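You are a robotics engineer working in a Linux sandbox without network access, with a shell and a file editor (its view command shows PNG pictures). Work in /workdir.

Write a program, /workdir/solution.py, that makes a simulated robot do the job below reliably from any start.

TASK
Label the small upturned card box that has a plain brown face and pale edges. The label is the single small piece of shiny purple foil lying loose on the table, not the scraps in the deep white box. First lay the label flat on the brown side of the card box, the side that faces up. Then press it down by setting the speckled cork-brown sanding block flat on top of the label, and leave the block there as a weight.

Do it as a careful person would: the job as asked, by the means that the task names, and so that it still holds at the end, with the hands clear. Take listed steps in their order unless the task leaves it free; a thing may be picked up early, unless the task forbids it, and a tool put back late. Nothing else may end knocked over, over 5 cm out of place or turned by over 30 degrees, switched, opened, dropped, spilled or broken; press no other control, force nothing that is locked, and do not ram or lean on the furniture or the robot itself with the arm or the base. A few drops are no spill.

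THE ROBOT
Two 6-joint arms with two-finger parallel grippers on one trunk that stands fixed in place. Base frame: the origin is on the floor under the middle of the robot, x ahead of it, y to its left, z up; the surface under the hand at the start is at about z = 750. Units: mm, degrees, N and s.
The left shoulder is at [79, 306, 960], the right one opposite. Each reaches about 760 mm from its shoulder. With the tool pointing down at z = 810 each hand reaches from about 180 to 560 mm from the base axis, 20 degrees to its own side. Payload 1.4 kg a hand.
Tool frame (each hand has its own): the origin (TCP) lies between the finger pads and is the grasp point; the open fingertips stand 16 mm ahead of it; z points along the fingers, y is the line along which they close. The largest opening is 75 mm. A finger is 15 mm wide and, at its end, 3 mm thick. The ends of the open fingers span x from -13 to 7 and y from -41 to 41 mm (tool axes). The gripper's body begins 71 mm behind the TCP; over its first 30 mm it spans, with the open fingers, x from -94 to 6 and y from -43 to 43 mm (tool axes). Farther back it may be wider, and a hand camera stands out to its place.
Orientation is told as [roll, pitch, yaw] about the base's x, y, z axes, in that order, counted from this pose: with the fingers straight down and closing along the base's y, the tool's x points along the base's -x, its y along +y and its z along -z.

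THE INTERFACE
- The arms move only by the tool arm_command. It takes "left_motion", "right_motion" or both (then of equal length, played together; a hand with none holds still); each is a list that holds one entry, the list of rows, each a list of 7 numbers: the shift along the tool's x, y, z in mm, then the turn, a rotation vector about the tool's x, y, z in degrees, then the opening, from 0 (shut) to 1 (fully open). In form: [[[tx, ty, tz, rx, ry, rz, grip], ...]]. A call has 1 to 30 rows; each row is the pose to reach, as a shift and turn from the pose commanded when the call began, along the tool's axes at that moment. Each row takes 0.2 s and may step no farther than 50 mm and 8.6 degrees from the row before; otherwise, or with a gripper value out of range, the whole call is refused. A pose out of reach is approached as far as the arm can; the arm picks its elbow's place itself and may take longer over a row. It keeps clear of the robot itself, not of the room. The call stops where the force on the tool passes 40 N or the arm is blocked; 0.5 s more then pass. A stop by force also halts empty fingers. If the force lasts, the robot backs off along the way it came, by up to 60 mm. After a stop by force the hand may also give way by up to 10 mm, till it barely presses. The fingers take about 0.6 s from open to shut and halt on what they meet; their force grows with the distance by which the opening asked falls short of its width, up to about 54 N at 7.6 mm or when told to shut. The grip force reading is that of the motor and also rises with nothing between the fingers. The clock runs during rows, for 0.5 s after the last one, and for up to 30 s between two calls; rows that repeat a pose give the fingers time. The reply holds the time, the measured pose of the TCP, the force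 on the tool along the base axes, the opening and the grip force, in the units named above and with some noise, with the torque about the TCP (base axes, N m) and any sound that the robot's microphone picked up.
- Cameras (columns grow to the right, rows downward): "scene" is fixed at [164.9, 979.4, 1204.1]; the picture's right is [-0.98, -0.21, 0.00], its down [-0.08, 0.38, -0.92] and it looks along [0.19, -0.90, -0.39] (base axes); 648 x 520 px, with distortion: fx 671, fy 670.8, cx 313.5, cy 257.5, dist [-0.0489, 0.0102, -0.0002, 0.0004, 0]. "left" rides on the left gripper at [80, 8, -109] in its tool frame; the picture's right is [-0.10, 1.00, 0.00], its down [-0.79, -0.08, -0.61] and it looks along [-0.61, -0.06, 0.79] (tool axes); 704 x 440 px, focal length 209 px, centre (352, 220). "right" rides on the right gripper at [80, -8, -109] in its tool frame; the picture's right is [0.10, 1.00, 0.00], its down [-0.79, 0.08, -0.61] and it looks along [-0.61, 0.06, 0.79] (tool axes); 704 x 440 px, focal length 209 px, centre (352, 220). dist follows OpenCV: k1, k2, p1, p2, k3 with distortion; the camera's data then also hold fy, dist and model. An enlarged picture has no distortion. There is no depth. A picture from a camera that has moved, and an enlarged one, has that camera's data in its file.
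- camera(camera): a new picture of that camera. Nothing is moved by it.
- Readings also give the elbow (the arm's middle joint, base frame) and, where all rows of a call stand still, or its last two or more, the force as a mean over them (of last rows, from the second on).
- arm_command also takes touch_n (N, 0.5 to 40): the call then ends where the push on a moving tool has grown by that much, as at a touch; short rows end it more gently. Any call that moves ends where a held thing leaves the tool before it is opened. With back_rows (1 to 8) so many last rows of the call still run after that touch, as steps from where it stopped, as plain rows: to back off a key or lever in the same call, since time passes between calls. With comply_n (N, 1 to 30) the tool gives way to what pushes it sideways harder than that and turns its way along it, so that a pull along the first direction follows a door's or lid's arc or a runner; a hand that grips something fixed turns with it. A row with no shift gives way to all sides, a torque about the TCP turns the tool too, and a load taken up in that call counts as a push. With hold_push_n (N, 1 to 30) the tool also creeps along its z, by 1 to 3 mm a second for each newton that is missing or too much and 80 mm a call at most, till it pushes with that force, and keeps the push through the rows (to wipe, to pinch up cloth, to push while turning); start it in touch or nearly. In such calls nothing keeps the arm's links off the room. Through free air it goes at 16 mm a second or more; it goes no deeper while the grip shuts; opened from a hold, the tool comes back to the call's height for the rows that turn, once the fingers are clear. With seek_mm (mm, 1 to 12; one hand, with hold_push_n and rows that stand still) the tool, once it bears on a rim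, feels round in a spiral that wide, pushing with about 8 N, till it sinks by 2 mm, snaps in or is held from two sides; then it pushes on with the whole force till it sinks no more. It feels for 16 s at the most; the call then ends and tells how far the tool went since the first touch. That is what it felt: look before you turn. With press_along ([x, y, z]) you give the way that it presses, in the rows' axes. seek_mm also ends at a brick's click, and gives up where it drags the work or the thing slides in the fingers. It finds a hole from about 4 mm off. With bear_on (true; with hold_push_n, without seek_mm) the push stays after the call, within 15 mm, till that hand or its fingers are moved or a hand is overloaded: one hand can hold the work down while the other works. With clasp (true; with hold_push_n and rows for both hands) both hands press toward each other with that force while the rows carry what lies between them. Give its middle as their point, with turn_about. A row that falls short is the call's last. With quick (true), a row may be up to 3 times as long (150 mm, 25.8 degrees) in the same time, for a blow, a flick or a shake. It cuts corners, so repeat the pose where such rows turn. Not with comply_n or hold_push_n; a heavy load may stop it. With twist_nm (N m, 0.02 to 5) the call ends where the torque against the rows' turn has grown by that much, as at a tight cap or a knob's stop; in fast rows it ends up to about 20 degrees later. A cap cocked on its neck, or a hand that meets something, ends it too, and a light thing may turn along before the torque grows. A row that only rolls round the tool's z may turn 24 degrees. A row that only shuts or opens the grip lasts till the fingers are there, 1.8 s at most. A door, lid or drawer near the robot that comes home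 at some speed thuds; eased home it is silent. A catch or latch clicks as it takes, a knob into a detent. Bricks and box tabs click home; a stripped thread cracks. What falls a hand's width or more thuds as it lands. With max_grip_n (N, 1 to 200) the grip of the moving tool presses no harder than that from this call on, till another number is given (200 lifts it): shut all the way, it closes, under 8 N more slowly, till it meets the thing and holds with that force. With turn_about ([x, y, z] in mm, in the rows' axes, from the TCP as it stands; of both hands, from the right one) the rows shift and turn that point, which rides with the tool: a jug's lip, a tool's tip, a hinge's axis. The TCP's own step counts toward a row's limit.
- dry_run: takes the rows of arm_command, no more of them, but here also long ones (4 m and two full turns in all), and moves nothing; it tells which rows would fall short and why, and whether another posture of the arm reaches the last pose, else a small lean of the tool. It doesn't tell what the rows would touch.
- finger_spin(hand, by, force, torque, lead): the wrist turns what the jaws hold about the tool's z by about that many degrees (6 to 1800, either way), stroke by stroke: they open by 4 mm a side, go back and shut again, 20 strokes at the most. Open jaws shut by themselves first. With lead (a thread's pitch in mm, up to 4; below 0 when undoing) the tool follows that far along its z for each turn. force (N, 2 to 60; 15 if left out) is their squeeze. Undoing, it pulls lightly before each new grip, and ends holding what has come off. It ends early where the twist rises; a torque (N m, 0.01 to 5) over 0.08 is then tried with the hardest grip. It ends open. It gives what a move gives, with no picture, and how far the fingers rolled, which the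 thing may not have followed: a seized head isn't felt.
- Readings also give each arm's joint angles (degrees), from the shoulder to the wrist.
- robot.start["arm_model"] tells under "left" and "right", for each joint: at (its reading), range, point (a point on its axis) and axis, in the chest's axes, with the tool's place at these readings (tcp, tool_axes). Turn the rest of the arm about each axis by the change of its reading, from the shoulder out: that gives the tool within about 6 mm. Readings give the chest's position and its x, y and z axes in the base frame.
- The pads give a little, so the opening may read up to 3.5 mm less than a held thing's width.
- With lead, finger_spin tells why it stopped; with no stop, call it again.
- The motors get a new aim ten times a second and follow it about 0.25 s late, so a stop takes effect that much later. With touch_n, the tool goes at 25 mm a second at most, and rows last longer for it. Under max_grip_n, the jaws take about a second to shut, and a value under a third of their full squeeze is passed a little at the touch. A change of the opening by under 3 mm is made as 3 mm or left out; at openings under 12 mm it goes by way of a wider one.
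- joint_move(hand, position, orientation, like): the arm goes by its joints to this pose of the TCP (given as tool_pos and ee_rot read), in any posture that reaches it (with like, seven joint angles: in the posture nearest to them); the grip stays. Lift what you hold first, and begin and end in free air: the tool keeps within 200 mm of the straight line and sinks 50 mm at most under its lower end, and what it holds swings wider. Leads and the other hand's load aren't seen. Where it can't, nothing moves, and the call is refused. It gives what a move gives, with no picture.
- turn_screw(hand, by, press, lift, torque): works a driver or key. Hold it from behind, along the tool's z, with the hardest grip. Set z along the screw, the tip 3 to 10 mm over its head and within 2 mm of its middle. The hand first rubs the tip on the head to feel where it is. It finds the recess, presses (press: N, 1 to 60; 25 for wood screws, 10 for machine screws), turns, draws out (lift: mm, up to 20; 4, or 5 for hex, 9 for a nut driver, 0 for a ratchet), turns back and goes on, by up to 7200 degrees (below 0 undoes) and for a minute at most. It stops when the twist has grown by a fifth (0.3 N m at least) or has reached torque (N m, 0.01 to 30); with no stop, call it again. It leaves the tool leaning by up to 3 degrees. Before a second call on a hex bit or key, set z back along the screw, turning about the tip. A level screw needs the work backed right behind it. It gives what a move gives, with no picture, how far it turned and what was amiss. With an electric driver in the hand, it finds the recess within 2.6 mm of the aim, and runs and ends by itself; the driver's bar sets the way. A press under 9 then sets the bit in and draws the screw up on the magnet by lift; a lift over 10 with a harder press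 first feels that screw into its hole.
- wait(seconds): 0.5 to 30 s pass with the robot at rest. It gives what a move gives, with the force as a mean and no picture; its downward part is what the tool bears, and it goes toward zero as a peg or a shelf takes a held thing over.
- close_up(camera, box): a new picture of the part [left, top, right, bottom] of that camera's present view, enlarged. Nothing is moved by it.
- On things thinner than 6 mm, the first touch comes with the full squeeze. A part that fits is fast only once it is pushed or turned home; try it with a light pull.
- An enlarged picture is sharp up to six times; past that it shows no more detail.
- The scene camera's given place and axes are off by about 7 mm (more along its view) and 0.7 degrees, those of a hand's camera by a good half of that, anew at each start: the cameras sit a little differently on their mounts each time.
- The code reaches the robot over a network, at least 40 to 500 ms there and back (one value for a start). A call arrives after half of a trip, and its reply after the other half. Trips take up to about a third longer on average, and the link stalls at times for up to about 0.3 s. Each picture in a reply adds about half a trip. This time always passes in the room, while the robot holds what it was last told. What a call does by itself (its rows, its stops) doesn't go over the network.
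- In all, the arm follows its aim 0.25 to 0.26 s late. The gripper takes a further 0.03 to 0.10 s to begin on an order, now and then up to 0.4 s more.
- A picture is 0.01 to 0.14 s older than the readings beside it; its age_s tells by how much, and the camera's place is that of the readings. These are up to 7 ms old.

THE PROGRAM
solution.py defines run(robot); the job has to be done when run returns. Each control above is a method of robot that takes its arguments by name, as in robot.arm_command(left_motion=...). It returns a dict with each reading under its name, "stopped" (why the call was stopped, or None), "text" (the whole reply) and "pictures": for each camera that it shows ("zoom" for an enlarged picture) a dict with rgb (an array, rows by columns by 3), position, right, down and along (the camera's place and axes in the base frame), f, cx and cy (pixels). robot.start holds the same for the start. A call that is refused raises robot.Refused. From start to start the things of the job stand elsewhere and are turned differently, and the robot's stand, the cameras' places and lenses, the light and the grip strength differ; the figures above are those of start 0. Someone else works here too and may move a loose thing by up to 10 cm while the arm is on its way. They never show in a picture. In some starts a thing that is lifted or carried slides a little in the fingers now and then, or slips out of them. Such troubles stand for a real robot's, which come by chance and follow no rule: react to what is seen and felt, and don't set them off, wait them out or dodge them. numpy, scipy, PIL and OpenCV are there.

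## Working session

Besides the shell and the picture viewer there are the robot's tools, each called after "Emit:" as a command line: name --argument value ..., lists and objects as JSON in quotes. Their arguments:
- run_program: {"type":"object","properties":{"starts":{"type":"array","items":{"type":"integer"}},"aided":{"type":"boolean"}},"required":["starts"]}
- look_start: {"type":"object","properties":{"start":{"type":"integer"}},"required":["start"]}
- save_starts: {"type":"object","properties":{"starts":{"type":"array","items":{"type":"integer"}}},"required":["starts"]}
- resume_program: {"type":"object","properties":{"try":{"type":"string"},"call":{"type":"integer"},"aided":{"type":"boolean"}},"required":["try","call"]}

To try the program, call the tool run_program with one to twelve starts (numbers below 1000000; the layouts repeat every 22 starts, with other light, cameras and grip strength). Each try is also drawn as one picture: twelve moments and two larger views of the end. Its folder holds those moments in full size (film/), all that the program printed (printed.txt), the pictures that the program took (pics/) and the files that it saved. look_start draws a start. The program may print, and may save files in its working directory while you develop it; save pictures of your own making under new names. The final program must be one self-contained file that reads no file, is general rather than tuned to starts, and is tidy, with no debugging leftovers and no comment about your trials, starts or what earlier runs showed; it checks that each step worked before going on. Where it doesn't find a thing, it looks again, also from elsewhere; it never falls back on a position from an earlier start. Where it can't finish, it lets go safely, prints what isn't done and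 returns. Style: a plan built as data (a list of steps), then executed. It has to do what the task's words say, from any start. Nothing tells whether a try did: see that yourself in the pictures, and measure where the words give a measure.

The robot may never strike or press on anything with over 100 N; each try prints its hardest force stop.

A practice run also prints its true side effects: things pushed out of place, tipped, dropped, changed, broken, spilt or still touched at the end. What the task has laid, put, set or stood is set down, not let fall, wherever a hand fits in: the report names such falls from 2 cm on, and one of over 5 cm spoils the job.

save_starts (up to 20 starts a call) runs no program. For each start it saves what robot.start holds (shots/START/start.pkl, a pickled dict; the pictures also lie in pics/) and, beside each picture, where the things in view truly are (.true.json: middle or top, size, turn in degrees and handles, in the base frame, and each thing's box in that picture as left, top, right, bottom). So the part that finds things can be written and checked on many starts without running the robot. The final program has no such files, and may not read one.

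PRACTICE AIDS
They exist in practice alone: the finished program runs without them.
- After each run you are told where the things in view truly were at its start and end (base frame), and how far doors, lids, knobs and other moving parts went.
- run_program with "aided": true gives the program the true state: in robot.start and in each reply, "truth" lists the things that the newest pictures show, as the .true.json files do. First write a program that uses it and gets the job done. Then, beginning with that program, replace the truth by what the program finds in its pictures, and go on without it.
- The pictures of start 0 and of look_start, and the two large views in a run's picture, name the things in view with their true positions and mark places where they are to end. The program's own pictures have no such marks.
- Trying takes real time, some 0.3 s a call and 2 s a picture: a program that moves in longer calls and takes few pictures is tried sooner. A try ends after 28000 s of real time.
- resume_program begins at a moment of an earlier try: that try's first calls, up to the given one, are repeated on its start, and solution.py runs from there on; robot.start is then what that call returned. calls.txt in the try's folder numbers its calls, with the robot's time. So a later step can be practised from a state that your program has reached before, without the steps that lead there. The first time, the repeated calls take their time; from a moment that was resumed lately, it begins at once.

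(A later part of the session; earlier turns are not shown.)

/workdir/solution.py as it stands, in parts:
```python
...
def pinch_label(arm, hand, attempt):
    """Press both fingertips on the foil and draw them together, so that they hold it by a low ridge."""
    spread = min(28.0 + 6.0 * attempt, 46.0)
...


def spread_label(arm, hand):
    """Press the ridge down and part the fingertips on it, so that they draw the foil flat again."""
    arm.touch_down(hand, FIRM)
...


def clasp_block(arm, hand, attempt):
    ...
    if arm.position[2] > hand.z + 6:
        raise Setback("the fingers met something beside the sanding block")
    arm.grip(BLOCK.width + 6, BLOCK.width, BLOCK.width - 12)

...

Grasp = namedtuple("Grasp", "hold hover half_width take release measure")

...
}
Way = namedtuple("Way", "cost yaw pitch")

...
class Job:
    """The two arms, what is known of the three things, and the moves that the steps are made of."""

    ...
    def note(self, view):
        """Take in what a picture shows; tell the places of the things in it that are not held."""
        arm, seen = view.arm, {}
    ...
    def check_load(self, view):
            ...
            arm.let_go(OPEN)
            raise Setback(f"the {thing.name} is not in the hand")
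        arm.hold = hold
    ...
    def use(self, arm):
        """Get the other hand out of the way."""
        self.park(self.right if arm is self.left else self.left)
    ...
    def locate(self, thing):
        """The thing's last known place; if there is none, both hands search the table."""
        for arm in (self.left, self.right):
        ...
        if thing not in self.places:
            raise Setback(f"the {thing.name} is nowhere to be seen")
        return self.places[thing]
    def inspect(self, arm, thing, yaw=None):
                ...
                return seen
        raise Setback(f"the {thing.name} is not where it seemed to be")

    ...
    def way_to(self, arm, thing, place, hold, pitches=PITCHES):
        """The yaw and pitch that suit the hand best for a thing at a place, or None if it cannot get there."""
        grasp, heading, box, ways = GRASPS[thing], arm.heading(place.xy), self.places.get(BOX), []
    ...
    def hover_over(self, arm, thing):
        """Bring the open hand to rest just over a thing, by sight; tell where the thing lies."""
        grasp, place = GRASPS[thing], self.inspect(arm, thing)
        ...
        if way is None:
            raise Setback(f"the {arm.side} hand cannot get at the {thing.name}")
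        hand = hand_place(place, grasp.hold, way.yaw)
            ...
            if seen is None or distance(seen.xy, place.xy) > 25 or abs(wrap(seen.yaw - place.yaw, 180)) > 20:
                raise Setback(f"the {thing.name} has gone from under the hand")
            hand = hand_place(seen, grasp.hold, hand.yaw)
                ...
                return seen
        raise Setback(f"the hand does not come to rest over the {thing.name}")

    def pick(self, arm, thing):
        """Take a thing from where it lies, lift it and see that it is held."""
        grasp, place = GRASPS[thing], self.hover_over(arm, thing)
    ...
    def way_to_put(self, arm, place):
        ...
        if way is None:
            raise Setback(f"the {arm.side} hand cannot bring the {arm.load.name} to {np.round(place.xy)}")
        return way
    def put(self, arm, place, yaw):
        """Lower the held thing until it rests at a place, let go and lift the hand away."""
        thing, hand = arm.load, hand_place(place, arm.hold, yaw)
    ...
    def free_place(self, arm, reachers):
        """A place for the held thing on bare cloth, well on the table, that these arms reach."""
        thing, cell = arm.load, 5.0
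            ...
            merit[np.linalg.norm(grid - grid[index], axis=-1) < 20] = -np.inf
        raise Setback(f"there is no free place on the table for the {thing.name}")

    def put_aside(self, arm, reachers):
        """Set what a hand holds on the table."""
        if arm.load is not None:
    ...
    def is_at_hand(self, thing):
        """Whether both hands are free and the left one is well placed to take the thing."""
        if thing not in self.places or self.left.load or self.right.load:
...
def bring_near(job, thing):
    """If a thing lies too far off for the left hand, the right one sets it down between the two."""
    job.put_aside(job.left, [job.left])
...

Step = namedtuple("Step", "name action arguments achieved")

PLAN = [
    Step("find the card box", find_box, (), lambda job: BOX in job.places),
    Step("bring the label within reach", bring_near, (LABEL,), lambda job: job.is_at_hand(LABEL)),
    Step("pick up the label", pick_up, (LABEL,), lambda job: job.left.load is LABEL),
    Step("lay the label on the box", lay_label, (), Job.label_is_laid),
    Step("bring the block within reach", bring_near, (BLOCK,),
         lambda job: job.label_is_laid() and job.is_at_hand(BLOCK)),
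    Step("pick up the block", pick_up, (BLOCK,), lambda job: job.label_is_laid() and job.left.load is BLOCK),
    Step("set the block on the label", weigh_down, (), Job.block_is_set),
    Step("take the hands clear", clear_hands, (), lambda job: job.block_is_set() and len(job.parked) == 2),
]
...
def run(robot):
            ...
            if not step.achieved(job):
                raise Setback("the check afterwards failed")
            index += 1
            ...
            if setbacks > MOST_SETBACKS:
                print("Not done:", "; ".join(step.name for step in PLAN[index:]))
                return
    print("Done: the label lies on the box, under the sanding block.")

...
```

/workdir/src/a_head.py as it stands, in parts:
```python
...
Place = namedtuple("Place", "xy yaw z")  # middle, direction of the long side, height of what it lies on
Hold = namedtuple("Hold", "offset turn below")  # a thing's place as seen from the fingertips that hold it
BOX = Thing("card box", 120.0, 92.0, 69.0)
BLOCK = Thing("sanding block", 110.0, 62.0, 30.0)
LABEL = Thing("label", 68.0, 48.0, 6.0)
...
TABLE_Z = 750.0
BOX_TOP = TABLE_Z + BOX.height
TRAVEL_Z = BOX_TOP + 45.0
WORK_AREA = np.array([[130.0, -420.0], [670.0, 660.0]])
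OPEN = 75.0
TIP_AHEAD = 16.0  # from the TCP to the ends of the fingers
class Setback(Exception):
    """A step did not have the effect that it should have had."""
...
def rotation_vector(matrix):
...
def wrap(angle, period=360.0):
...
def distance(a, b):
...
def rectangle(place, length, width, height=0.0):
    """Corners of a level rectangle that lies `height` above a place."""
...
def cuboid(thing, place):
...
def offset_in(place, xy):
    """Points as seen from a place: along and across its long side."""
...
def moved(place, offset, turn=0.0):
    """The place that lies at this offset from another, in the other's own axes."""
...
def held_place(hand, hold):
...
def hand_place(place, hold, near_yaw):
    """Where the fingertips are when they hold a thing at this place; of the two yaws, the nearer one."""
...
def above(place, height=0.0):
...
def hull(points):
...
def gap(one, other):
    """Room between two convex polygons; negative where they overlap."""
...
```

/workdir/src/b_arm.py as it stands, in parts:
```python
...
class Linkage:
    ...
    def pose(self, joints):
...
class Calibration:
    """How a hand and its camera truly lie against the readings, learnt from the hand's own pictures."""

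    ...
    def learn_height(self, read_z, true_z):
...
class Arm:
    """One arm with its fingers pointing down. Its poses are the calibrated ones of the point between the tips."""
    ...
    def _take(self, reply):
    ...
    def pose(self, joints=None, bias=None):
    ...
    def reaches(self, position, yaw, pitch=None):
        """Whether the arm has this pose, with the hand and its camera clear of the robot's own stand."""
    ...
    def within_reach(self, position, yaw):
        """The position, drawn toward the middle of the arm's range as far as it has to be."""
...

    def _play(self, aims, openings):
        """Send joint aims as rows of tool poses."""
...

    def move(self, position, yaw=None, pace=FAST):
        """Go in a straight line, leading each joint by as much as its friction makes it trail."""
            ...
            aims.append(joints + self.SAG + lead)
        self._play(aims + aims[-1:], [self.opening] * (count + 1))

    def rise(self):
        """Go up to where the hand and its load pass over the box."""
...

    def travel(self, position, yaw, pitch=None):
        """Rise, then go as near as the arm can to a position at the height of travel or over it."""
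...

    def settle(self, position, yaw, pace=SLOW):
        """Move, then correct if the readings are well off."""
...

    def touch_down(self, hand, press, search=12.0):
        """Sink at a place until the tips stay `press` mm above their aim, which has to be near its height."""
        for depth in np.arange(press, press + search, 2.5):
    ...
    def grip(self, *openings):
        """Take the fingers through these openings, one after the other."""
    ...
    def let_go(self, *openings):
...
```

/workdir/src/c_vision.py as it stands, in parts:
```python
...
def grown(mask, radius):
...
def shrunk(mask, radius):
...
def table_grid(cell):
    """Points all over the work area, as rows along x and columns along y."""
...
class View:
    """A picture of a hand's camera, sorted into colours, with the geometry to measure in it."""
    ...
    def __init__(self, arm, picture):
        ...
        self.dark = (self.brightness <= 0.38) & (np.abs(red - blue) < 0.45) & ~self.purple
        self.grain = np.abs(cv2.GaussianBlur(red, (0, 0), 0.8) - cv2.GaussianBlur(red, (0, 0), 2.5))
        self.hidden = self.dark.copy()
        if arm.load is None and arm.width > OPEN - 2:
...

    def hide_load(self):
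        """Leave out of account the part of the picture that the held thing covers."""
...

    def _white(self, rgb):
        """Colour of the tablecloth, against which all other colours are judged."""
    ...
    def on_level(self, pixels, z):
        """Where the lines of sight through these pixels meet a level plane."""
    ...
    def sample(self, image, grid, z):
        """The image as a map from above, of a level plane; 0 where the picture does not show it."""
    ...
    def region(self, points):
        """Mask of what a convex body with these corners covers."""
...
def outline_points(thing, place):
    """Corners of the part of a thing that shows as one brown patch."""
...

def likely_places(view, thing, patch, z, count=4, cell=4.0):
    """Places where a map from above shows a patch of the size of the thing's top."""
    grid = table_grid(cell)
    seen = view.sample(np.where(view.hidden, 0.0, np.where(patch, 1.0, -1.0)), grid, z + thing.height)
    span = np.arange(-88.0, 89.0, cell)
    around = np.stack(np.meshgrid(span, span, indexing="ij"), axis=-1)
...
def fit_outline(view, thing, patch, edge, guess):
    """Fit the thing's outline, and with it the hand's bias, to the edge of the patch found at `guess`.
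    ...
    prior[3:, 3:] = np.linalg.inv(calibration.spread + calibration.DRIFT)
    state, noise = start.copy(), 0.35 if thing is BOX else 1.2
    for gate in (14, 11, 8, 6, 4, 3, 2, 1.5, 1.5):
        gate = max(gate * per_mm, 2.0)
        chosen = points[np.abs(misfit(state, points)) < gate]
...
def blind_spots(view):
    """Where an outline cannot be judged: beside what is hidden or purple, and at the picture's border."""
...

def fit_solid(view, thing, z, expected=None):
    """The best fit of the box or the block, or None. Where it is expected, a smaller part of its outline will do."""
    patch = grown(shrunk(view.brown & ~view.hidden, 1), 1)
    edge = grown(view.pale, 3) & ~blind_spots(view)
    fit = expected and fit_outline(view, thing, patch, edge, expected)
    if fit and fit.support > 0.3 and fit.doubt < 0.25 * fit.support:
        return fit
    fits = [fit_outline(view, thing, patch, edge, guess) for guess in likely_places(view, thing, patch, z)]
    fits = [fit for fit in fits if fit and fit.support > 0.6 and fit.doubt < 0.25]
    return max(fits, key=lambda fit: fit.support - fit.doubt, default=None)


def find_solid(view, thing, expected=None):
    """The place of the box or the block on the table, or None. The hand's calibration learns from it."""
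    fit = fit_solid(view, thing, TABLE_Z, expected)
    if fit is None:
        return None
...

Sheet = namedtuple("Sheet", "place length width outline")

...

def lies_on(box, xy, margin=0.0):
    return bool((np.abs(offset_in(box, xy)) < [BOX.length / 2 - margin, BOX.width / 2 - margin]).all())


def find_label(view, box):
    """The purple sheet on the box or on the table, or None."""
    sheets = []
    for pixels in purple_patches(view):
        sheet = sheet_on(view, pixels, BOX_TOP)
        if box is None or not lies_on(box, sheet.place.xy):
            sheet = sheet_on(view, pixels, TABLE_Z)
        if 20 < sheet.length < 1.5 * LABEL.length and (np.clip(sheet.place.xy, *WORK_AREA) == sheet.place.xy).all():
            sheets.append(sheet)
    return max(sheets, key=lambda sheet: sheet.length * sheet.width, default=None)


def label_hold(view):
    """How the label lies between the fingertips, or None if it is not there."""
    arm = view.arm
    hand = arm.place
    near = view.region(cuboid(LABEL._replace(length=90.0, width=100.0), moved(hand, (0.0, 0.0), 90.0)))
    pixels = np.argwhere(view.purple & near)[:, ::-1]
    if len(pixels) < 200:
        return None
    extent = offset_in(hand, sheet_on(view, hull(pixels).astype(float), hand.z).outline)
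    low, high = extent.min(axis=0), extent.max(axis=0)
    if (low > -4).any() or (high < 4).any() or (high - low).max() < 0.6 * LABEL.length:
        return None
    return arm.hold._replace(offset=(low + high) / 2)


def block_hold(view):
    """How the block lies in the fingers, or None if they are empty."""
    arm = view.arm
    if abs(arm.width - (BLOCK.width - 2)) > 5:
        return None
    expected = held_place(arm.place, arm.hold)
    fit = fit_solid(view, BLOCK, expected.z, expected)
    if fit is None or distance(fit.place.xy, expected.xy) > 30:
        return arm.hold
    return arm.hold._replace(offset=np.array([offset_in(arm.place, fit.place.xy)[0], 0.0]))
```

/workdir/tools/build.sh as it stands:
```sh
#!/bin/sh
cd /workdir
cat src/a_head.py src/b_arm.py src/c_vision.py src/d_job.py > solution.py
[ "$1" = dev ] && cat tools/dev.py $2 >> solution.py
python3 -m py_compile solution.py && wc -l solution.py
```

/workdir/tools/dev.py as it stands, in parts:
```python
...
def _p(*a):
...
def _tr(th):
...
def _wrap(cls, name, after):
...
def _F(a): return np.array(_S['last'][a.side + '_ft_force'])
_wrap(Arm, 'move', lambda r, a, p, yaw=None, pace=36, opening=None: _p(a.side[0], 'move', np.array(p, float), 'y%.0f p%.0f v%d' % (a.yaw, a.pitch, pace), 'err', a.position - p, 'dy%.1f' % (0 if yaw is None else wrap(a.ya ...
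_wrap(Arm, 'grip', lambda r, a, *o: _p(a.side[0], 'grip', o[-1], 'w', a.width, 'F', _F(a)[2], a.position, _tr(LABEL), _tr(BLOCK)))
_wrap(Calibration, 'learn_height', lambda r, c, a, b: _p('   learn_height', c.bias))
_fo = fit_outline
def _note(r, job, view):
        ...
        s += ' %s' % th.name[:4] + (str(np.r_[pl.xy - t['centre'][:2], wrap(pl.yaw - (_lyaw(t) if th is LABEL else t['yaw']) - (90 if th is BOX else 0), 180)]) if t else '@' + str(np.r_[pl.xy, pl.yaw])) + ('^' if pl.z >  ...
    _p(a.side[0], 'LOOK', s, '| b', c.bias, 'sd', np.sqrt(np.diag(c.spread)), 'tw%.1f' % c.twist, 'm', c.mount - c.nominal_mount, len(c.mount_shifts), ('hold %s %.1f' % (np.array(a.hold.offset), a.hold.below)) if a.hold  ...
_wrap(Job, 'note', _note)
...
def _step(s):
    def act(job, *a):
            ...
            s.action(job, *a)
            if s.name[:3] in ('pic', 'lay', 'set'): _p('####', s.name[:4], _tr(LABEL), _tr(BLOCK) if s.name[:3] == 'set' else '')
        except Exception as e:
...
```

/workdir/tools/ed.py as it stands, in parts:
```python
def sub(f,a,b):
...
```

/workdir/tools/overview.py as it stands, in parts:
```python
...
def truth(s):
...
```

View /workdir/view/a.png

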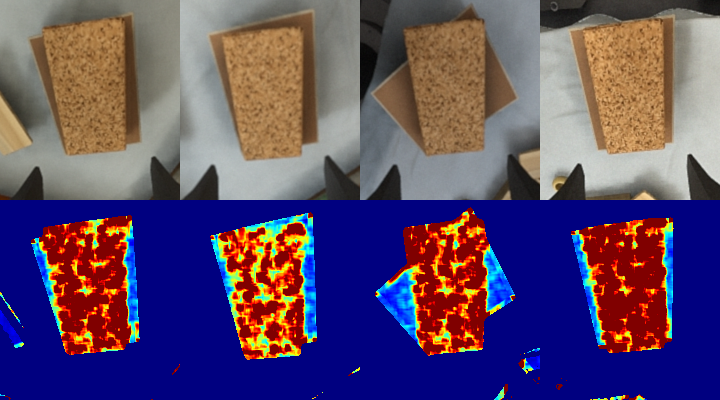

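```bash
cd /workdir && PYTHONPATH=tools python3 - <<'EOF'
from ed import *
# ---- vision
sub('c','''        self.grain = np.abs(cv2.GaussianBlur(red, (0, 0), 0.8) - cv2.GaussianBlur(red, (0, 0), 2.5))
''','''        self.speckled = self.brown & (cv2.medianBlur(cv2.cornerMinEigenVal(red, 7), 5) > 0.018 ** 2)
''')
between('c','    def hide_load','    def _white','''    def hide(self, thing, place):
        """Leave out of account the part of the picture that a thing covers."""
        self.hidden |= grown(self.region(cuboid(thing, place)), 8)

''')
sub('c','''def likely_places(view, thing, patch, z, count=4, cell=4.0):''','''def likely_places(view, thing, patch, z, count=5, cell=4.0):''')
sub('c','''    seen = view.sample(np.where(view.hidden, 0.0, np.where(patch, 1.0, -1.0)), grid, z + thing.height)
''','''    votes = np.where(patch | view.purple & (thing is BOX), 1.0, -1.0)
    seen = view.sample(np.where(view.hidden, 0.0, votes), grid, z + thing.height)
''')
between('c','def fit_solid(','def find_solid(','''def fit_solid(view, thing, z, expected=None):
    """The best fit of the box or the block, or None. Where it is expected, a smaller part of its outline will do."""
    if z == BOX_TOP:  # only its speckle tells the block from the brown face under it
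        patch, edge = shrunk(grown(view.speckled, 2), 2), ~blind_spots(view)
    else:
        patch, edge = view.brown, grown(view.pale, 3) & ~blind_spots(view)
    patch = grown(shrunk(patch & ~view.hidden, 1), 1)
    fit = expected and expected.z == z and fit_outline(view, thing, patch, edge, expected)
    if fit and fit.support > 0.3 and fit.doubt < 0.25 * fit.support:
        return fit
    fits = [fit_outline(view, thing, patch, edge, guess) for guess in likely_places(view, thing, patch, z)]
    fits = [fit for fit in fits if fit and fit.support > 0.6 and fit.doubt < 0.25]
    return max(fits, key=lambda fit: fit.support - fit.doubt, default=None)


''')
between('c','Sheet = namedtuple','def label_hold','''def lies_on(box, xy, margin=0.0):
    return bool((np.abs(offset_in(box, xy)) < [BOX.length / 2 - margin, BOX.width / 2 - margin]).all())


def find_block_on(view, box, expected=None):
    """The place of the block if it stands on the box, or None."""
    if (view.speckled & ~view.hidden & view.region(outline_points(BOX, box))).sum() < 400:
        return None
    fit = fit_solid(view, BLOCK, BOX_TOP, expected)
    return fit.place if fit and lies_on(box, fit.place.xy) else None


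Sheet = namedtuple("Sheet", "place length width outline")


def purple_patches(view):
    """Outlines of the purple patches that lie by themselves in full view; scraps among other foils do not."""
    purple = view.purple & ~view.hidden
    count, labels = cv2.connectedComponents(grown(purple, 3).astype(np.uint8))
    at_border = np.r_[labels[0], labels[-1], labels[:, 0], labels[:, -1]]
    for index in np.setdiff1d(np.flatnonzero(np.bincount(labels[purple], minlength=count) >= 30), at_border):
        patch = (labels == index) & purple
        ring = grown(patch, 9) & ~grown(patch, 4) & ~view.hidden & ~purple
        if ring.any() and (view.pale | view.brown)[ring].mean() > 0.8:
            yield hull(np.argwhere(patch)[:, ::-1]).astype(float)


def sheet_on(view, pixels, z):
    """The sheet that has this outline in the picture, if it lies at the height z."""
    outline = view.on_level(pixels, z + LABEL.height)
    middle, sides, yaw = cv2.minAreaRect(outline.astype(np.float32))
    place = Place(np.array(middle), yaw + (90 if sides[1] > sides[0] else 0), z)
    return Sheet(place, max(sides), min(sides), outline)


def find_label(view, box, expected=None):
    """The purple sheet on the box or on the table, or None. Folds of the cloth may part it into several patches."""
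    patches, sheets = list(purple_patches(view)), []
    for pixels in patches:
        z = BOX_TOP if box and lies_on(box, sheet_on(view, pixels, BOX_TOP).place.xy) else TABLE_Z
        for other in patches:
            if sheet_on(view, np.vstack([pixels, other]), z).length < 1.2 * LABEL.length:
                pixels = np.vstack([pixels, other])
        sheet = sheet_on(view, pixels, z)
        in_area = (np.clip(sheet.place.xy, *WORK_AREA) == sheet.place.xy).all()
        if in_area and sheet.width > 0.35 * LABEL.width and 0.5 < sheet.length / LABEL.length < 1.5:
            sheets.append(sheet)
    sheet = max(sheets, key=lambda sheet: sheet.length * sheet.width, default=None)
    if sheet and expected and sheet.length < 0.85 * LABEL.length:  # so creased that either side may be the long one
        if abs(wrap(sheet.place.yaw - expected.yaw, 180)) > 45:
            return Sheet(sheet.place._replace(yaw=sheet.place.yaw + 90), sheet.width, sheet.length, sheet.outline)
    return sheet


''')
# ---- arm
between('b','    def _play(','    def move(','''    def _play(self, aims, openings, **options):
        """Send joint aims as rows of tool poses; tell whether they ended at the touch that the options ask for."""
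        for first in range(0, len(aims), 30):
            position, axes = self.linkage.pose(self.aim)
            rows = []
            for aim, opening in zip(aims[first:first + 30], openings[first:first + 30]):
                to, facing = self.linkage.pose(aim)
                shift = to - position - TIP_AHEAD * (facing - axes)[:, 2]
                rows.append(np.r_[axes.T @ shift, rotation_vector(axes.T @ facing), opening / OPEN].tolist())
            reply = self.robot.arm_command(**{f"{self.side}_motion": [rows]}, **options)
            self._take(reply)
            self.aim, self.opening = aim, opening
            trouble = reply["stopped"] or next((key for key in reply if "out of reach" in key), None)
            if trouble:
                self.aim = self.joints.copy()
                if options and "left the tool" not in trouble:
                    return True
                raise Setback(f"the {self.side} arm was stopped: {trouble}")
        return False

''')
sub('b','def move(self, position, yaw=None, pace=FAST):','def move(self, position, yaw=None, pace=FAST, **options):')
sub('b','''        self._play(aims + aims[-1:], [self.opening] * (count + 1))''','''        return self._play(aims + aims[-1:], [self.opening] * (count + 1), **options)''')
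sub('b','''    def touch_down(self, hand, press, search=12.0):
        """Sink at a place until the tips stay `press` mm above their aim, which has to be near its height."""''','''    def touch_lightly(self, hand, search=14.0):
        """Sink slowly at a place until something begins to bear, which has to be near its height."""
        self.move(above(hand, search), hand.yaw, self.CREEP)
        for _ in range(3):
            if not self.move(above(hand, -search / 2), hand.yaw, 1.2, touch_n=1.5):
                break
            if self.position[2] < hand.z + search - 3:
                return
        raise Setback(f"the {self.side} hand did not touch down at the height of {hand.z:.0f}")

    def bear_down(self, hand, press=5.0, search=12.0):
        """Sink at a place until the tips stay `press` mm above their aim, which makes about as many newtons."""''')
EOF
grep -n "self._play(aims" src/b_arm.py
cat > src/d_job.py <<'EOF'
# ---------------------------------------------------------------- handling

def pinch_label(job, arm, hand):
    """Press both fingertips on the foil and draw them together, so that they hold it by a low ridge."""
    taken_up = max(0.0, 0.9 * LABEL.length - job.label_length)  # by a ridge that is there already
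    spread = np.clip(28.0 - taken_up + 6.0 * job.missed_pinches, 16.0, 46.0)
    arm.grip(spread)
    arm.bear_down(hand)
    arm.calibration.learn_height(arm.linkage.pose(arm.joints)[0][2], hand.z)
    arm.grip(*np.linspace(spread, 0.0, 7)[1:])
    job.label_smoothed = False
    job.missed_pinches = job.missed_pinches + 1 if arm.width < 0.4 else 0
    if job.missed_pinches:
        raise Setback("the fingertips slid over the label")


def spread_label(arm, hand):
    """Press the ridge down and part the fingertips on it, so that they draw the foil flat again."""
    arm.bear_down(hand)
    arm.let_go(6.0, 12.0)
    arm.bear_down(hand)
    arm.grip(18.0, 24.0, 30.0, 36.0)


def clasp_block(job, arm, hand):
    arm.move(above(hand), hand.yaw, arm.CREEP)
    if arm.position[2] > hand.z + 6:
        raise Setback("the fingers met something beside the sanding block")
    arm.grip(BLOCK.width + 6, BLOCK.width, BLOCK.width - 12)


def release_block(arm, hand):
    """Let go at the first light touch: a push on the block would squeeze the foil out from under it."""
    arm.touch_lightly(hand)
    arm.let_go(OPEN)


Grasp = namedtuple("Grasp", "hold hover half_width take release measure")

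GRASPS = {
    LABEL: Grasp(Hold((0.0, 0.0), 90.0, 1.0), 20.0, 52.0, pinch_label, spread_label, label_hold),
    BLOCK: Grasp(Hold((4.0, 0.0), 0.0, 10.0), 34.0, 74.0, clasp_block, release_block, block_hold),
}
Way = namedtuple("Way", "cost yaw pitch")

PITCHES = np.arange(0.0, 25.0, 3.0)
EASY_PITCH = 12.0
HAND_MIDDLE, HAND_LENGTH = 37.0, 105.0  # the hand at the height of the box, ahead of tips that are on the table
PARKING = {"left": (260.0, 340.0, 975.0), "right": (260.0, -330.0, 975.0)}
VANTAGE_POINTS = {"left": [(330.0, 230.0), (310.0, 420.0), (300.0, 60.0), (410.0, 300.0), (230.0, 250.0)],
                  "right": [(320.0, -80.0), (330.0, -240.0), (230.0, -120.0)]}
VANTAGE_Z = 950.0


class Job:
    """The two arms, what is known of the three things, and the moves that the steps are made of."""

    def __init__(self, robot):
        self.left, self.right = Arm(robot, "left"), Arm(robot, "right")
        self.places = {}
        self.origins = []  # places from which things were taken
        self.views = []
        self.parked = set()
        self.label_length, self.label_smoothed, self.missed_pinches = LABEL.length, False, 0
        for arm in (self.right, self.left):
            self.note(View(arm, robot.start["pictures"][arm.side]))

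    # looking

    def note(self, view):
        """Take in what a picture shows; tell the places of the things in it that are not held."""
        arm, seen, known = view.arm, {}, self.places.get
        if arm.load is not None:
            self.check_load(view)
            view.hide(arm.load, held_place(arm.place, arm.hold))
        held = (self.left.load, self.right.load)
        stacked = BLOCK not in held and known(BOX) and find_block_on(view, known(BOX), known(BLOCK))
        if stacked:
            view.hide(BLOCK, stacked)
        seen[BOX] = find_solid(view, BOX, known(BOX))
        if BLOCK not in held:
            seen[BLOCK] = stacked or find_solid(view, BLOCK, known(BLOCK))
        sheet = LABEL not in held and find_label(view, seen[BOX] or known(BOX), known(LABEL))
        if sheet:
            seen[LABEL], self.label_length = sheet.place, sheet.length
        seen = {thing: place for thing, place in seen.items() if place}
        self.places.update(seen)
        self.views = [*self.views[-3:], view]
        return seen

    def check_load(self, view):
        arm, thing = view.arm, view.arm.load
        hold = GRASPS[thing].measure(view)
        if hold is None:
            self.places[thing] = held_place(arm.place, arm.hold)._replace(z=TABLE_Z)  # the first place to look
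            arm.let_go(OPEN)
            raise Setback(f"the {thing.name} is not in the hand")
        arm.hold = hold

    def look(self, arm):
        return self.note(arm.look())

    def use(self, arm):
        """Get the other hand out of the way."""
        self.park(self.right if arm is self.left else self.left)
        self.parked.discard(arm)
        return arm

    def park(self, arm):
        if arm not in self.parked:
            x, y, z = PARKING[arm.side]
            arm.travel([*arm.position[:2], z], arm.yaw)
            arm.travel([x, y, z], 0.0, upright=True)
            self.parked.add(arm)

    def locate(self, thing):
        """The thing's last known place; if there is none, both hands search the table."""
        for arm in (self.left, self.right):
            for xy in VANTAGE_POINTS[arm.side]:
                if thing in self.places:
                    break
                self.use(arm).travel([*xy, VANTAGE_Z], arm.heading(np.array(xy)), upright=True)
                self.look(arm)
        if thing not in self.places:
            raise Setback(f"the {thing.name} is nowhere to be seen")
        return self.places[thing]

    def viewpoints(self, arm, thing, yaw):
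        """Where to hold the hand to see a thing, best first. A block in the hand hides what is right below it."""
        place = self.locate(thing)
        offsets = [(25.0, -110.0), (25.0, 110.0), (110.0, 0.0)] if arm.load is BLOCK else [(25.0, 0.0), (70.0, 0.0)]
        yaws = [arm.heading(place.xy)] if yaw is None else [yaw, arm.heading(place.xy)]
        z = max(TRAVEL_Z, place.z + thing.height + 70)
        points = [moved(Place(place.xy, yaw, z), offset) for yaw in yaws for offset in offsets]
        return [point for point in points if arm.reaches(above(point), point.yaw)] or points

    def inspect(self, arm, thing, yaw=None):
        """Measure a thing's place from near by. If it is not there, search for it and try again."""
        for _ in range(3):
            place = self.locate(thing)
            for point in self.viewpoints(arm, thing, yaw)[:2]:
                self.use(arm).travel(above(point), point.yaw, upright=True)
                seen = self.look(arm).get(thing)
                if seen:
                    break
            if seen is None:
                del self.places[thing]
            elif distance(seen.xy, place.xy) < 45:
                return seen
        raise Setback(f"the {thing.name} is not where it seemed to be")

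    # reaching

    def way_to(self, arm, thing, place, hold, pitches=PITCHES):
        """The yaw and pitch that suit the hand best for a thing at a place, or None if it cannot get there."""
        grasp, heading, box, ways = GRASPS[thing], arm.heading(place.xy), self.places.get(BOX), []
        first = hand_place(place, hold, heading).yaw
        for yaw in (first, first + 180):
            hand = hand_place(place, hold, yaw)
            body = rectangle(moved(hand, (HAND_MIDDLE, 0.0)), HAND_LENGTH, 2 * grasp.half_width)
            if box and place.z < BOX_TOP and gap(body[:, :2], rectangle(box, BOX.length, BOX.width)[:, :2]) < 0:
                continue
            for pitch in pitches:
                if all(arm.reaches(above(hand, height), yaw, pitch) for height in (grasp.hover, -10.0)):
                    ways.append(Way(pitch + abs(wrap(yaw - heading + 15)) / 100, yaw, pitch))
                    break
        return min(ways, default=None)

    def way_to_pick(self, arm, thing):
        return self.way_to(arm, thing, self.places[thing], GRASPS[thing].hold)

    def way_to_put(self, arm, place):
        way = self.way_to(arm, arm.load, place, arm.hold, [arm.pitch])
        if way is None:
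            raise Setback(f"the {arm.side} hand cannot bring the {arm.load.name} to {np.round(place.xy)}")
        return way

    def hover_over(self, arm, thing):
        """Bring the open hand to rest just over a thing, by sight; tell where the thing lies."""
        grasp, place = GRASPS[thing], self.inspect(arm, thing)
        way = self.way_to_pick(arm, thing)
        if way is None:
            raise Setback(f"the {arm.side} hand cannot get at the {thing.name}")
        hand = hand_place(place, grasp.hold, way.yaw)
        arm.pitch = way.pitch
        arm.travel(above(hand, grasp.hover), hand.yaw)
        for _ in range(4):
            arm.settle(above(hand, grasp.hover), hand.yaw, arm.CARRY)
            seen = self.look(arm).get(thing)
            if seen is None or distance(seen.xy, place.xy) > 25 or abs(wrap(seen.yaw - place.yaw, 180)) > 20:
                raise Setback(f"the {thing.name} has gone from under the hand")
            hand = hand_place(seen, grasp.hold, hand.yaw)
            if distance(hand.xy, arm.position[:2]) < 4.5 and abs(wrap(hand.yaw - arm.yaw)) < 4:
                return seen
        raise Setback(f"the hand does not come to rest over the {thing.name}")

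    def pick(self, arm, thing):
        """Take a thing from where it lies, lift it and see that it is held."""
        grasp, place = GRASPS[thing], self.hover_over(arm, thing)
        grasp.take(self, arm, hand_place(place, grasp.hold, arm.yaw))
        arm.load, arm.hold = thing, grasp.hold._replace(below=arm.position[2] - place.z)
        self.origins.append(self.places.pop(thing))
        arm.move(above(arm.place, 20.0), pace=arm.CREEP)
        arm.rise()
        self.look(arm)

    def put(self, arm, place, yaw):
        """Lower the held thing until it rests at a place, let go and lift the hand away."""
        thing, hand, before = arm.load, hand_place(place, arm.hold, yaw), dict(self.places)
        if distance(arm.position[:2], hand.xy) > 60:
            arm.travel(above(hand), hand.yaw)
        arm.settle(above(hand, 22.0), hand.yaw)
        for other, seen in self.look(arm).items():
            if other is BOX and place.z == BOX_TOP and distance(seen.xy, before[BOX].xy) > 12:
                raise Setback("the card box has been moved")
        GRASPS[thing].release(arm, hand_place(place, arm.hold, yaw))
        self.places[thing] = place
        self.withdraw(arm, thing)

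    def withdraw(self, arm, thing):
        arm.move(above(arm.place, thing.height + 8), pace=arm.CREEP)
        arm.rise()
        arm.grip(OPEN)

    def free_place(self, arm, reachers):
        """A place for the held thing on bare cloth, well on the table, that these arms reach."""
        thing, cell = arm.load, 5.0
        grid = table_grid(cell)
        bare = np.any([view.sample(view.cloth & ~view.hidden, grid, TABLE_Z) > 0.5 for view in self.views], axis=0)
        room = cell * cv2.distanceTransform(grown(shrunk(grown(bare, 1), 2), 1).astype(np.uint8), cv2.DIST_L2, 5)
        known = np.array([place.xy for place in (*self.origins, *self.places.values())])
        on_table = (grid[..., 0] > known[:, 0].min()) & (grid[..., 1] > known[:, 1].min()) \
            & (grid[..., 1] < known[:, 1].max() + 1)
        far = np.max([np.linalg.norm(grid - other.linkage.foot, axis=-1) for other in reachers], axis=0)
        merit = np.where(on_table & (room > thing.length / 2 + 10),
                         np.minimum(room, 90.0) - 0.5 * np.maximum(far - 440, 0), -np.inf)
        for _ in range(12):
            index = np.unravel_index(merit.argmax(), merit.shape)
            if merit[index] == -np.inf:
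                break
            yaw = np.mean([other.heading(grid[index]) for other in reachers])
            place = Place(grid[index], yaw + arm.hold.turn, TABLE_Z)
            if self.way_to(arm, thing, place, arm.hold, [arm.pitch]) and all(
                    self.way_to(other, thing, place, GRASPS[thing].hold, [0.0, EASY_PITCH])
                    for other in reachers if other is not arm):
                return place
            merit[np.linalg.norm(grid - grid[index], axis=-1) < 20] = -np.inf
        raise Setback(f"there is no free place on the table for the {thing.name}")

    def put_aside(self, arm, reachers):
        """Set what a hand holds on the table."""
        if arm.load is not None:
            self.use(arm).rise()
            self.look(arm)
            place = self.free_place(arm, reachers)
            self.put(arm, place, self.way_to_put(arm, place).yaw)

    def regain(self, arm):
        """After a setback: lift the hand and see what it still holds."""
        if arm.load is not None:
            self.check_load(arm.look())
        arm.rise()
        if arm.load is None and arm.opening < OPEN:
            arm.grip(OPEN)

    # what has been achieved

    def is_on_box(self, thing):
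        return BOX in self.places and thing in self.places and self.places[thing].z == BOX_TOP

    def box_is_free(self):
        return BOX in self.places and not self.is_on_box(BLOCK)

    def is_at_hand(self, thing):
        """Whether both hands are free and the left one is well placed to take the thing."""
        if thing not in self.places or self.left.load or self.right.load:
            return False
        left, right = (self.way_to_pick(arm, thing) for arm in (self.left, self.right))
        return bool(left) and left.pitch <= max(EASY_PITCH, right.pitch if right else np.inf)

    def label_is_laid(self):
        return self.is_on_box(LABEL) and self.label_smoothed and lies_on(self.places[BOX], self.places[LABEL].xy, 26.0)

    def block_is_set(self):
        if not (self.label_is_laid() and self.is_on_box(BLOCK)):
            return False
        return bool((np.abs(offset_in(self.places[BLOCK], self.places[LABEL].xy)) < [25.0, 14.0]).all())


# ---------------------------------------------------------------- the steps

def find_box(job):
    job.inspect(job.left, BOX)


def free_box(job):
    """A block that has come to stand amiss on the box is lifted off again."""
    if job.is_on_box(BLOCK):
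        job.pick(job.left, BLOCK)


def bring_near(job, thing):
    """If a thing lies too far off for the left hand, the right one sets it down between the two."""
    job.put_aside(job.left, [job.left])
    if job.right.load is None:
        job.locate(thing)
        if job.is_at_hand(thing):
            return
        job.pick(job.right, thing)
    job.put_aside(job.right, [job.left, job.right])
    job.inspect(job.right, thing)


def pick_up(job, thing):
    job.pick(job.left, thing)


def lay_label(job):
    arm = job.left
    yaw = job.way_to_put(arm, job.locate(BOX)._replace(z=BOX_TOP)).yaw
    box = job.inspect(arm, BOX, yaw)
    job.put(arm, box._replace(z=BOX_TOP), yaw)
    job.inspect(arm, LABEL, yaw)


def smooth_label(job):
    """While the label is creased or off the middle, slide it there under the fingertips and spread it out."""
    arm = job.left
    job.put_aside(arm, [arm])
    for _ in range(3):
        if job.label_length > FLAT_LENGTH and lies_on(job.places[BOX], job.places[LABEL].xy, 34.0):
            break
        hand = hand_place(job.hover_over(arm, LABEL), GRASPS[LABEL].hold, arm.yaw)
        arm.grip(10.0)
        arm.bear_down(hand)
        hand = hand._replace(xy=job.places[BOX].xy)
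        arm.bear_down(hand)
        arm.grip(16.0, 22.0, 28.0, 34.0, 40.0)
        job.withdraw(arm, LABEL)
        job.inspect(arm, LABEL, hand.yaw)
    job.label_smoothed = True


def weigh_down(job):
    arm = job.left
    yaw = job.way_to_put(arm, job.places[LABEL]).yaw
    label = job.inspect(arm, LABEL, yaw)
    if not job.label_is_laid():
        raise Setback("the label no longer lies in the middle of the box")
    job.put(arm, label, yaw)
    job.inspect(arm, BLOCK, yaw)


def clear_hands(job):
    job.park(job.left)
    job.park(job.right)


Step = namedtuple("Step", "name action arguments achieved")

PLAN = [
    Step("find the card box", find_box, (), lambda job: BOX in job.places),
    Step("have its brown face free", free_box, (), Job.box_is_free),
    Step("bring the label within reach", bring_near, (LABEL,),
         lambda job: job.box_is_free() and job.is_at_hand(LABEL)),
    Step("pick up the label", pick_up, (LABEL,), lambda job: job.left.load is LABEL),
    Step("lay the label on the box", lay_label, (), lambda job: job.box_is_free() and job.is_on_box(LABEL)),
    Step("smooth the label out", smooth_label, (), lambda job: job.box_is_free() and job.label_is_laid()),
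    Step("bring the block within reach", bring_near, (BLOCK,),
         lambda job: job.box_is_free() and job.label_is_laid() and job.is_at_hand(BLOCK)),
    Step("pick up the block", pick_up, (BLOCK,), lambda job: job.label_is_laid() and job.left.load is BLOCK),
    Step("set the block on the label", weigh_down, (), Job.block_is_set),
    Step("take the hands clear", clear_hands, (), lambda job: job.block_is_set() and len(job.parked) == 2),
]
FLAT_LENGTH = 62.0
MOST_SETBACKS = 9


def succeeds(robot, name, action, *arguments):
    try:
        action(*arguments)
        return True
    except (Setback, robot.Refused) as trouble:
        print(f"{name}: {trouble}")
        return False


def carry_out(step, job):
    step.action(job, *step.arguments)
    if not step.achieved(job):
        raise Setback("the check afterwards failed")


def run(robot):
    job, index, setbacks = Job(robot), 0, 0
    arms = (job.left, job.right)
    while index < len(PLAN) and setbacks <= MOST_SETBACKS:
        if not succeeds(robot, PLAN[index].name, carry_out, PLAN[index], job):
            setbacks += 1
            for arm in arms:
                succeeds(robot, "recover", job.regain, arm)
        index = max((i + 1 for i, step in enumerate(PLAN) if step.achieved(job)), default=0)
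    if index == len(PLAN):
        print("Done: the label lies on the box, under the sanding block.")
        return
    for arm in arms:
        succeeds(robot, "put down what is held", job.put_aside, arm, [arm])
        succeeds(robot, "take the hand clear", job.park, arm)
    print("Not done:", "; ".join(step.name for step in PLAN[index:]))
EOF
PYTHONPATH=tools python3 - <<'EOF'
from ed import *
between('b','    def travel(','    def settle','''    def travel(self, position, yaw, upright=False):
        """Rise, then go as near as the arm can to a position at the height of travel or over it."""
        self.rise()
        if upright and self.load is None:
            self.pitch = 0.0
        goal = self.within_reach([*position[:2], max(position[2], TRAVEL_Z)], yaw)
        self.move(goal, yaw, self.FAST if self.load is None else self.CARRY)

''')
s=open('/workdir/tools/dev.py').read()
s=s.replace("lambda r, a, p, yaw=None, pace=36, opening=None: _p(a.side[0], 'move',","lambda r, a, p, yaw=None, pace=36, **o: _p(a.side[0], 'move' + (' TOUCH %s ' % r + str(_S['last']['stopped'])[:150] + _tr(LABEL) if o else ''),")
s=s.replace("('pic', 'lay', 'set')","('pic', 'lay', 'set', 'smo')")
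s=s.replace("    _p(a.side[0], 'LOOK', s,","    _p(a.side[0], 'LOOK', s, 'len%.0f' % job.label_length if LABEL in r else '',")
s=s.replace("_fo = fit_outline","_wrap(Job, 'withdraw', lambda r, j, a, t: _p('####   withdrawn', _tr(t)))")
open('/workdir/tools/dev.py','w').write(s)
EOF
cat > /tmp/t.py <<'EOF'
exec(open('/workdir/tools/replay.py').read())
for d in ['021_start22','021_start26','021_start34','021_start36']:
    for v in list(views('runs/'+d))[-2:]:
        B=tplace(BLOCK,v.truth[BLOCK]); X=tplace(BOX,v.truth[BOX])
        for e in (B._replace(z=BOX_TOP),None):
            f=fit_solid(v,BLOCK,BOX_TOP,e)
            print(d,v.rec['n'],f and (f.place.xy-B.xy,round(wrap(f.place.yaw-B.yaw,180),1),f.bias-v.arm.calibration.bias,round(f.support,2),round(f.doubt,2)))
        v.hide(BLOCK,B); f=fit_solid(v,BOX,TABLE_Z,X); print('    box',f and (f.place.xy-X.xy,f.support,f.doubt))
EOF
python3 /tmp/t.py; sh tools/build.sh dev
```

```text
216:        return self._play(aims + aims[-1:], [self.opening] * (count + 1), **options)
021_start22 54 (array([-0.3,  0.1]), np.float64(0.6), array([ 0. , -0.1,  0.1]), np.float64(0.87), np.float64(0.13))
021_start22 54 (array([-0.3,  0.1]), np.float64(0.6), array([ 0. , -0.1,  0.1]), np.float64(0.87), np.float64(0.13))
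    box None
021_start22 56 (array([-1.1, -1.2]), np.float64(0.2), array([-0. ,  0. ,  0.2]), np.float64(0.83), np.float64(0.17))
021_start22 56 (array([-1.2, -1.1]), np.float64(-0.1), array([-0. ,  0. ,  0.2]), np.float64(0.83), np.float64(0.17))
    box None
021_start26 51 (array([ 2.9, -1.9]), np.float64(-0.7), array([ 0. , -0. ,  0.3]), np.float64(0.81), np.float64(0.19))
021_start26 51 (array([ 2.9, -1.9]), np.float64(-0.7), array([ 0. , -0. ,  0.3]), np.float64(0.81), np.float64(0.19))
    box None
021_start26 53 (array([ 2.5,  0. ]), np.float64(0.1), array([-0. , -0. , -0.4]), np.float64(0.81), np.float64(0.19))
021_start26 53 (array([ 2.5,  0. ]), np.float64(0.1), array([-0. , -0. , -0.4]), np.float64(0.81), np.float64(0.19))
    box None
021_start34 179 (array([-4.1,  3.8]), np.float64(-2.7), array([ 0.1, -0.1, -0.5]), np.float64(0.62), np.float64(0.18))
021_start34 179 (array([-4.1,  3.8]), np.float64(-2.7), array([ 0.1, -0.1, -0.5]), np.float64(0.62), np.float64(0.18))
    box (array([-2.1,  1.6]), np.float64(0.3448275862068966), np.float64(0.034482758620689655))
021_start34 181 (array([-2.2, -0.3]), np.float64(-2.2), array([-0.1, -0. ,  0.6]), np.float64(0.71), np.float64(0.23))
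021_start34 181 (array([-2.2, -0.3]), np.float64(-2.2), array([-0.1, -0. ,  0.6]), np.float64(0.71), np.float64(0.23))
    box (array([-1.5, -0.1]), np.float64(0.391705069124424), np.float64(0.009216589861751152))
021_start36 48 (array([-1.2, -2.4]), np.float64(-1.9), array([-0. , -0.1,  0.2]), np.float64(0.78), np.float64(0.22))
021_start36 48 (array([-1.2, -2.4]), np.float64(-1.9), array([-0. , -0.1,  0.2]), np.float64(0.78), np.float64(0.22))
    box None
021_start36 50 None
021_start36 50 None
    box None
1203 solution.py
```

```bash
cd /workdir && PYTHONPATH=tools python3 - <<'EOF'
from ed import *
sub('c','''    state, noise = start.copy(), 0.35 if thing is BOX else 1.2
''','''    state, noise = start.copy(), 0.35 if thing is BOX else 1.2 if guess.z == TABLE_Z else 3.5
''')
sub('c','''        gate = max(gate * per_mm, 2.0)''','''        gate = max(gate * per_mm, 2.0, 1.5 * noise)''')
EOF
python3 /tmp/t.py | grep -v box | sed 's/np.float64//g;s/array//g'; sh tools/build.sh dev
```

```text
021_start22 54 (([-0.4, -0.1]), (0.6), ([ 0. , -0. , -0.1]), (0.97), (0.03))
021_start22 54 (([-0.4, -0.1]), (0.5), ([ 0. , -0. , -0.1]), (0.97), (0.03))
021_start22 56 (([-1.2, -1. ]), (-0.1), ([ 0., -0., -0.]), (0.99), (0.01))
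021_start22 56 (([-1.3, -1. ]), (-0.3), ([ 0., -0., -0.]), (0.99), (0.01))
021_start26 51 (([ 2.8, -1.8]), (-0.7), ([ 0. , -0. , -0.1]), (0.97), (0.03))
021_start26 51 (([ 2.8, -1.8]), (-0.8), ([ 0. , -0. , -0.1]), (0.97), (0.03))
021_start26 53 (([ 2.5, -0.1]), (0.4), ([-0. , -0. , -0.2]), (1.0), (0.01))
021_start26 53 (([ 2.7, -0.2]), (-0.1), ([-0. , -0. , -0.2]), (1.0), (0.0))
021_start34 179 (([-3.6,  3.1]), (-2.4), ([ 0. , -0. , -0.1]), (0.83), (0.01))
021_start34 179 (([-3.7,  3.3]), (-2.5), ([ 0. , -0. , -0.1]), (0.81), (0.01))
021_start34 181 (([-1.9, -0. ]), (-2.5), ([-0., -0.,  0.]), (0.94), (0.01))
021_start34 181 (([-2.,  0.]), (-2.6), ([-0., -0.,  0.]), (0.94), (0.01))
021_start36 48 (([-1.4, -1.6]), (-1.7), ([ 0. , -0. , -0.1]), (0.98), (0.02))
021_start36 48 (([-1.4, -1.7]), (-1.8), ([ 0. , -0. , -0.1]), (0.98), (0.02))
021_start36 50 (([-2.4, -1. ]), (-0.5), ([ 0. , -0. , -0.1]), (0.94), (0.03))
021_start36 50 (([-2.3, -1.5]), (-1.4), ([ 0. , -0. , -0.1]), (0.92), (0.05))
1203 solution.py
```

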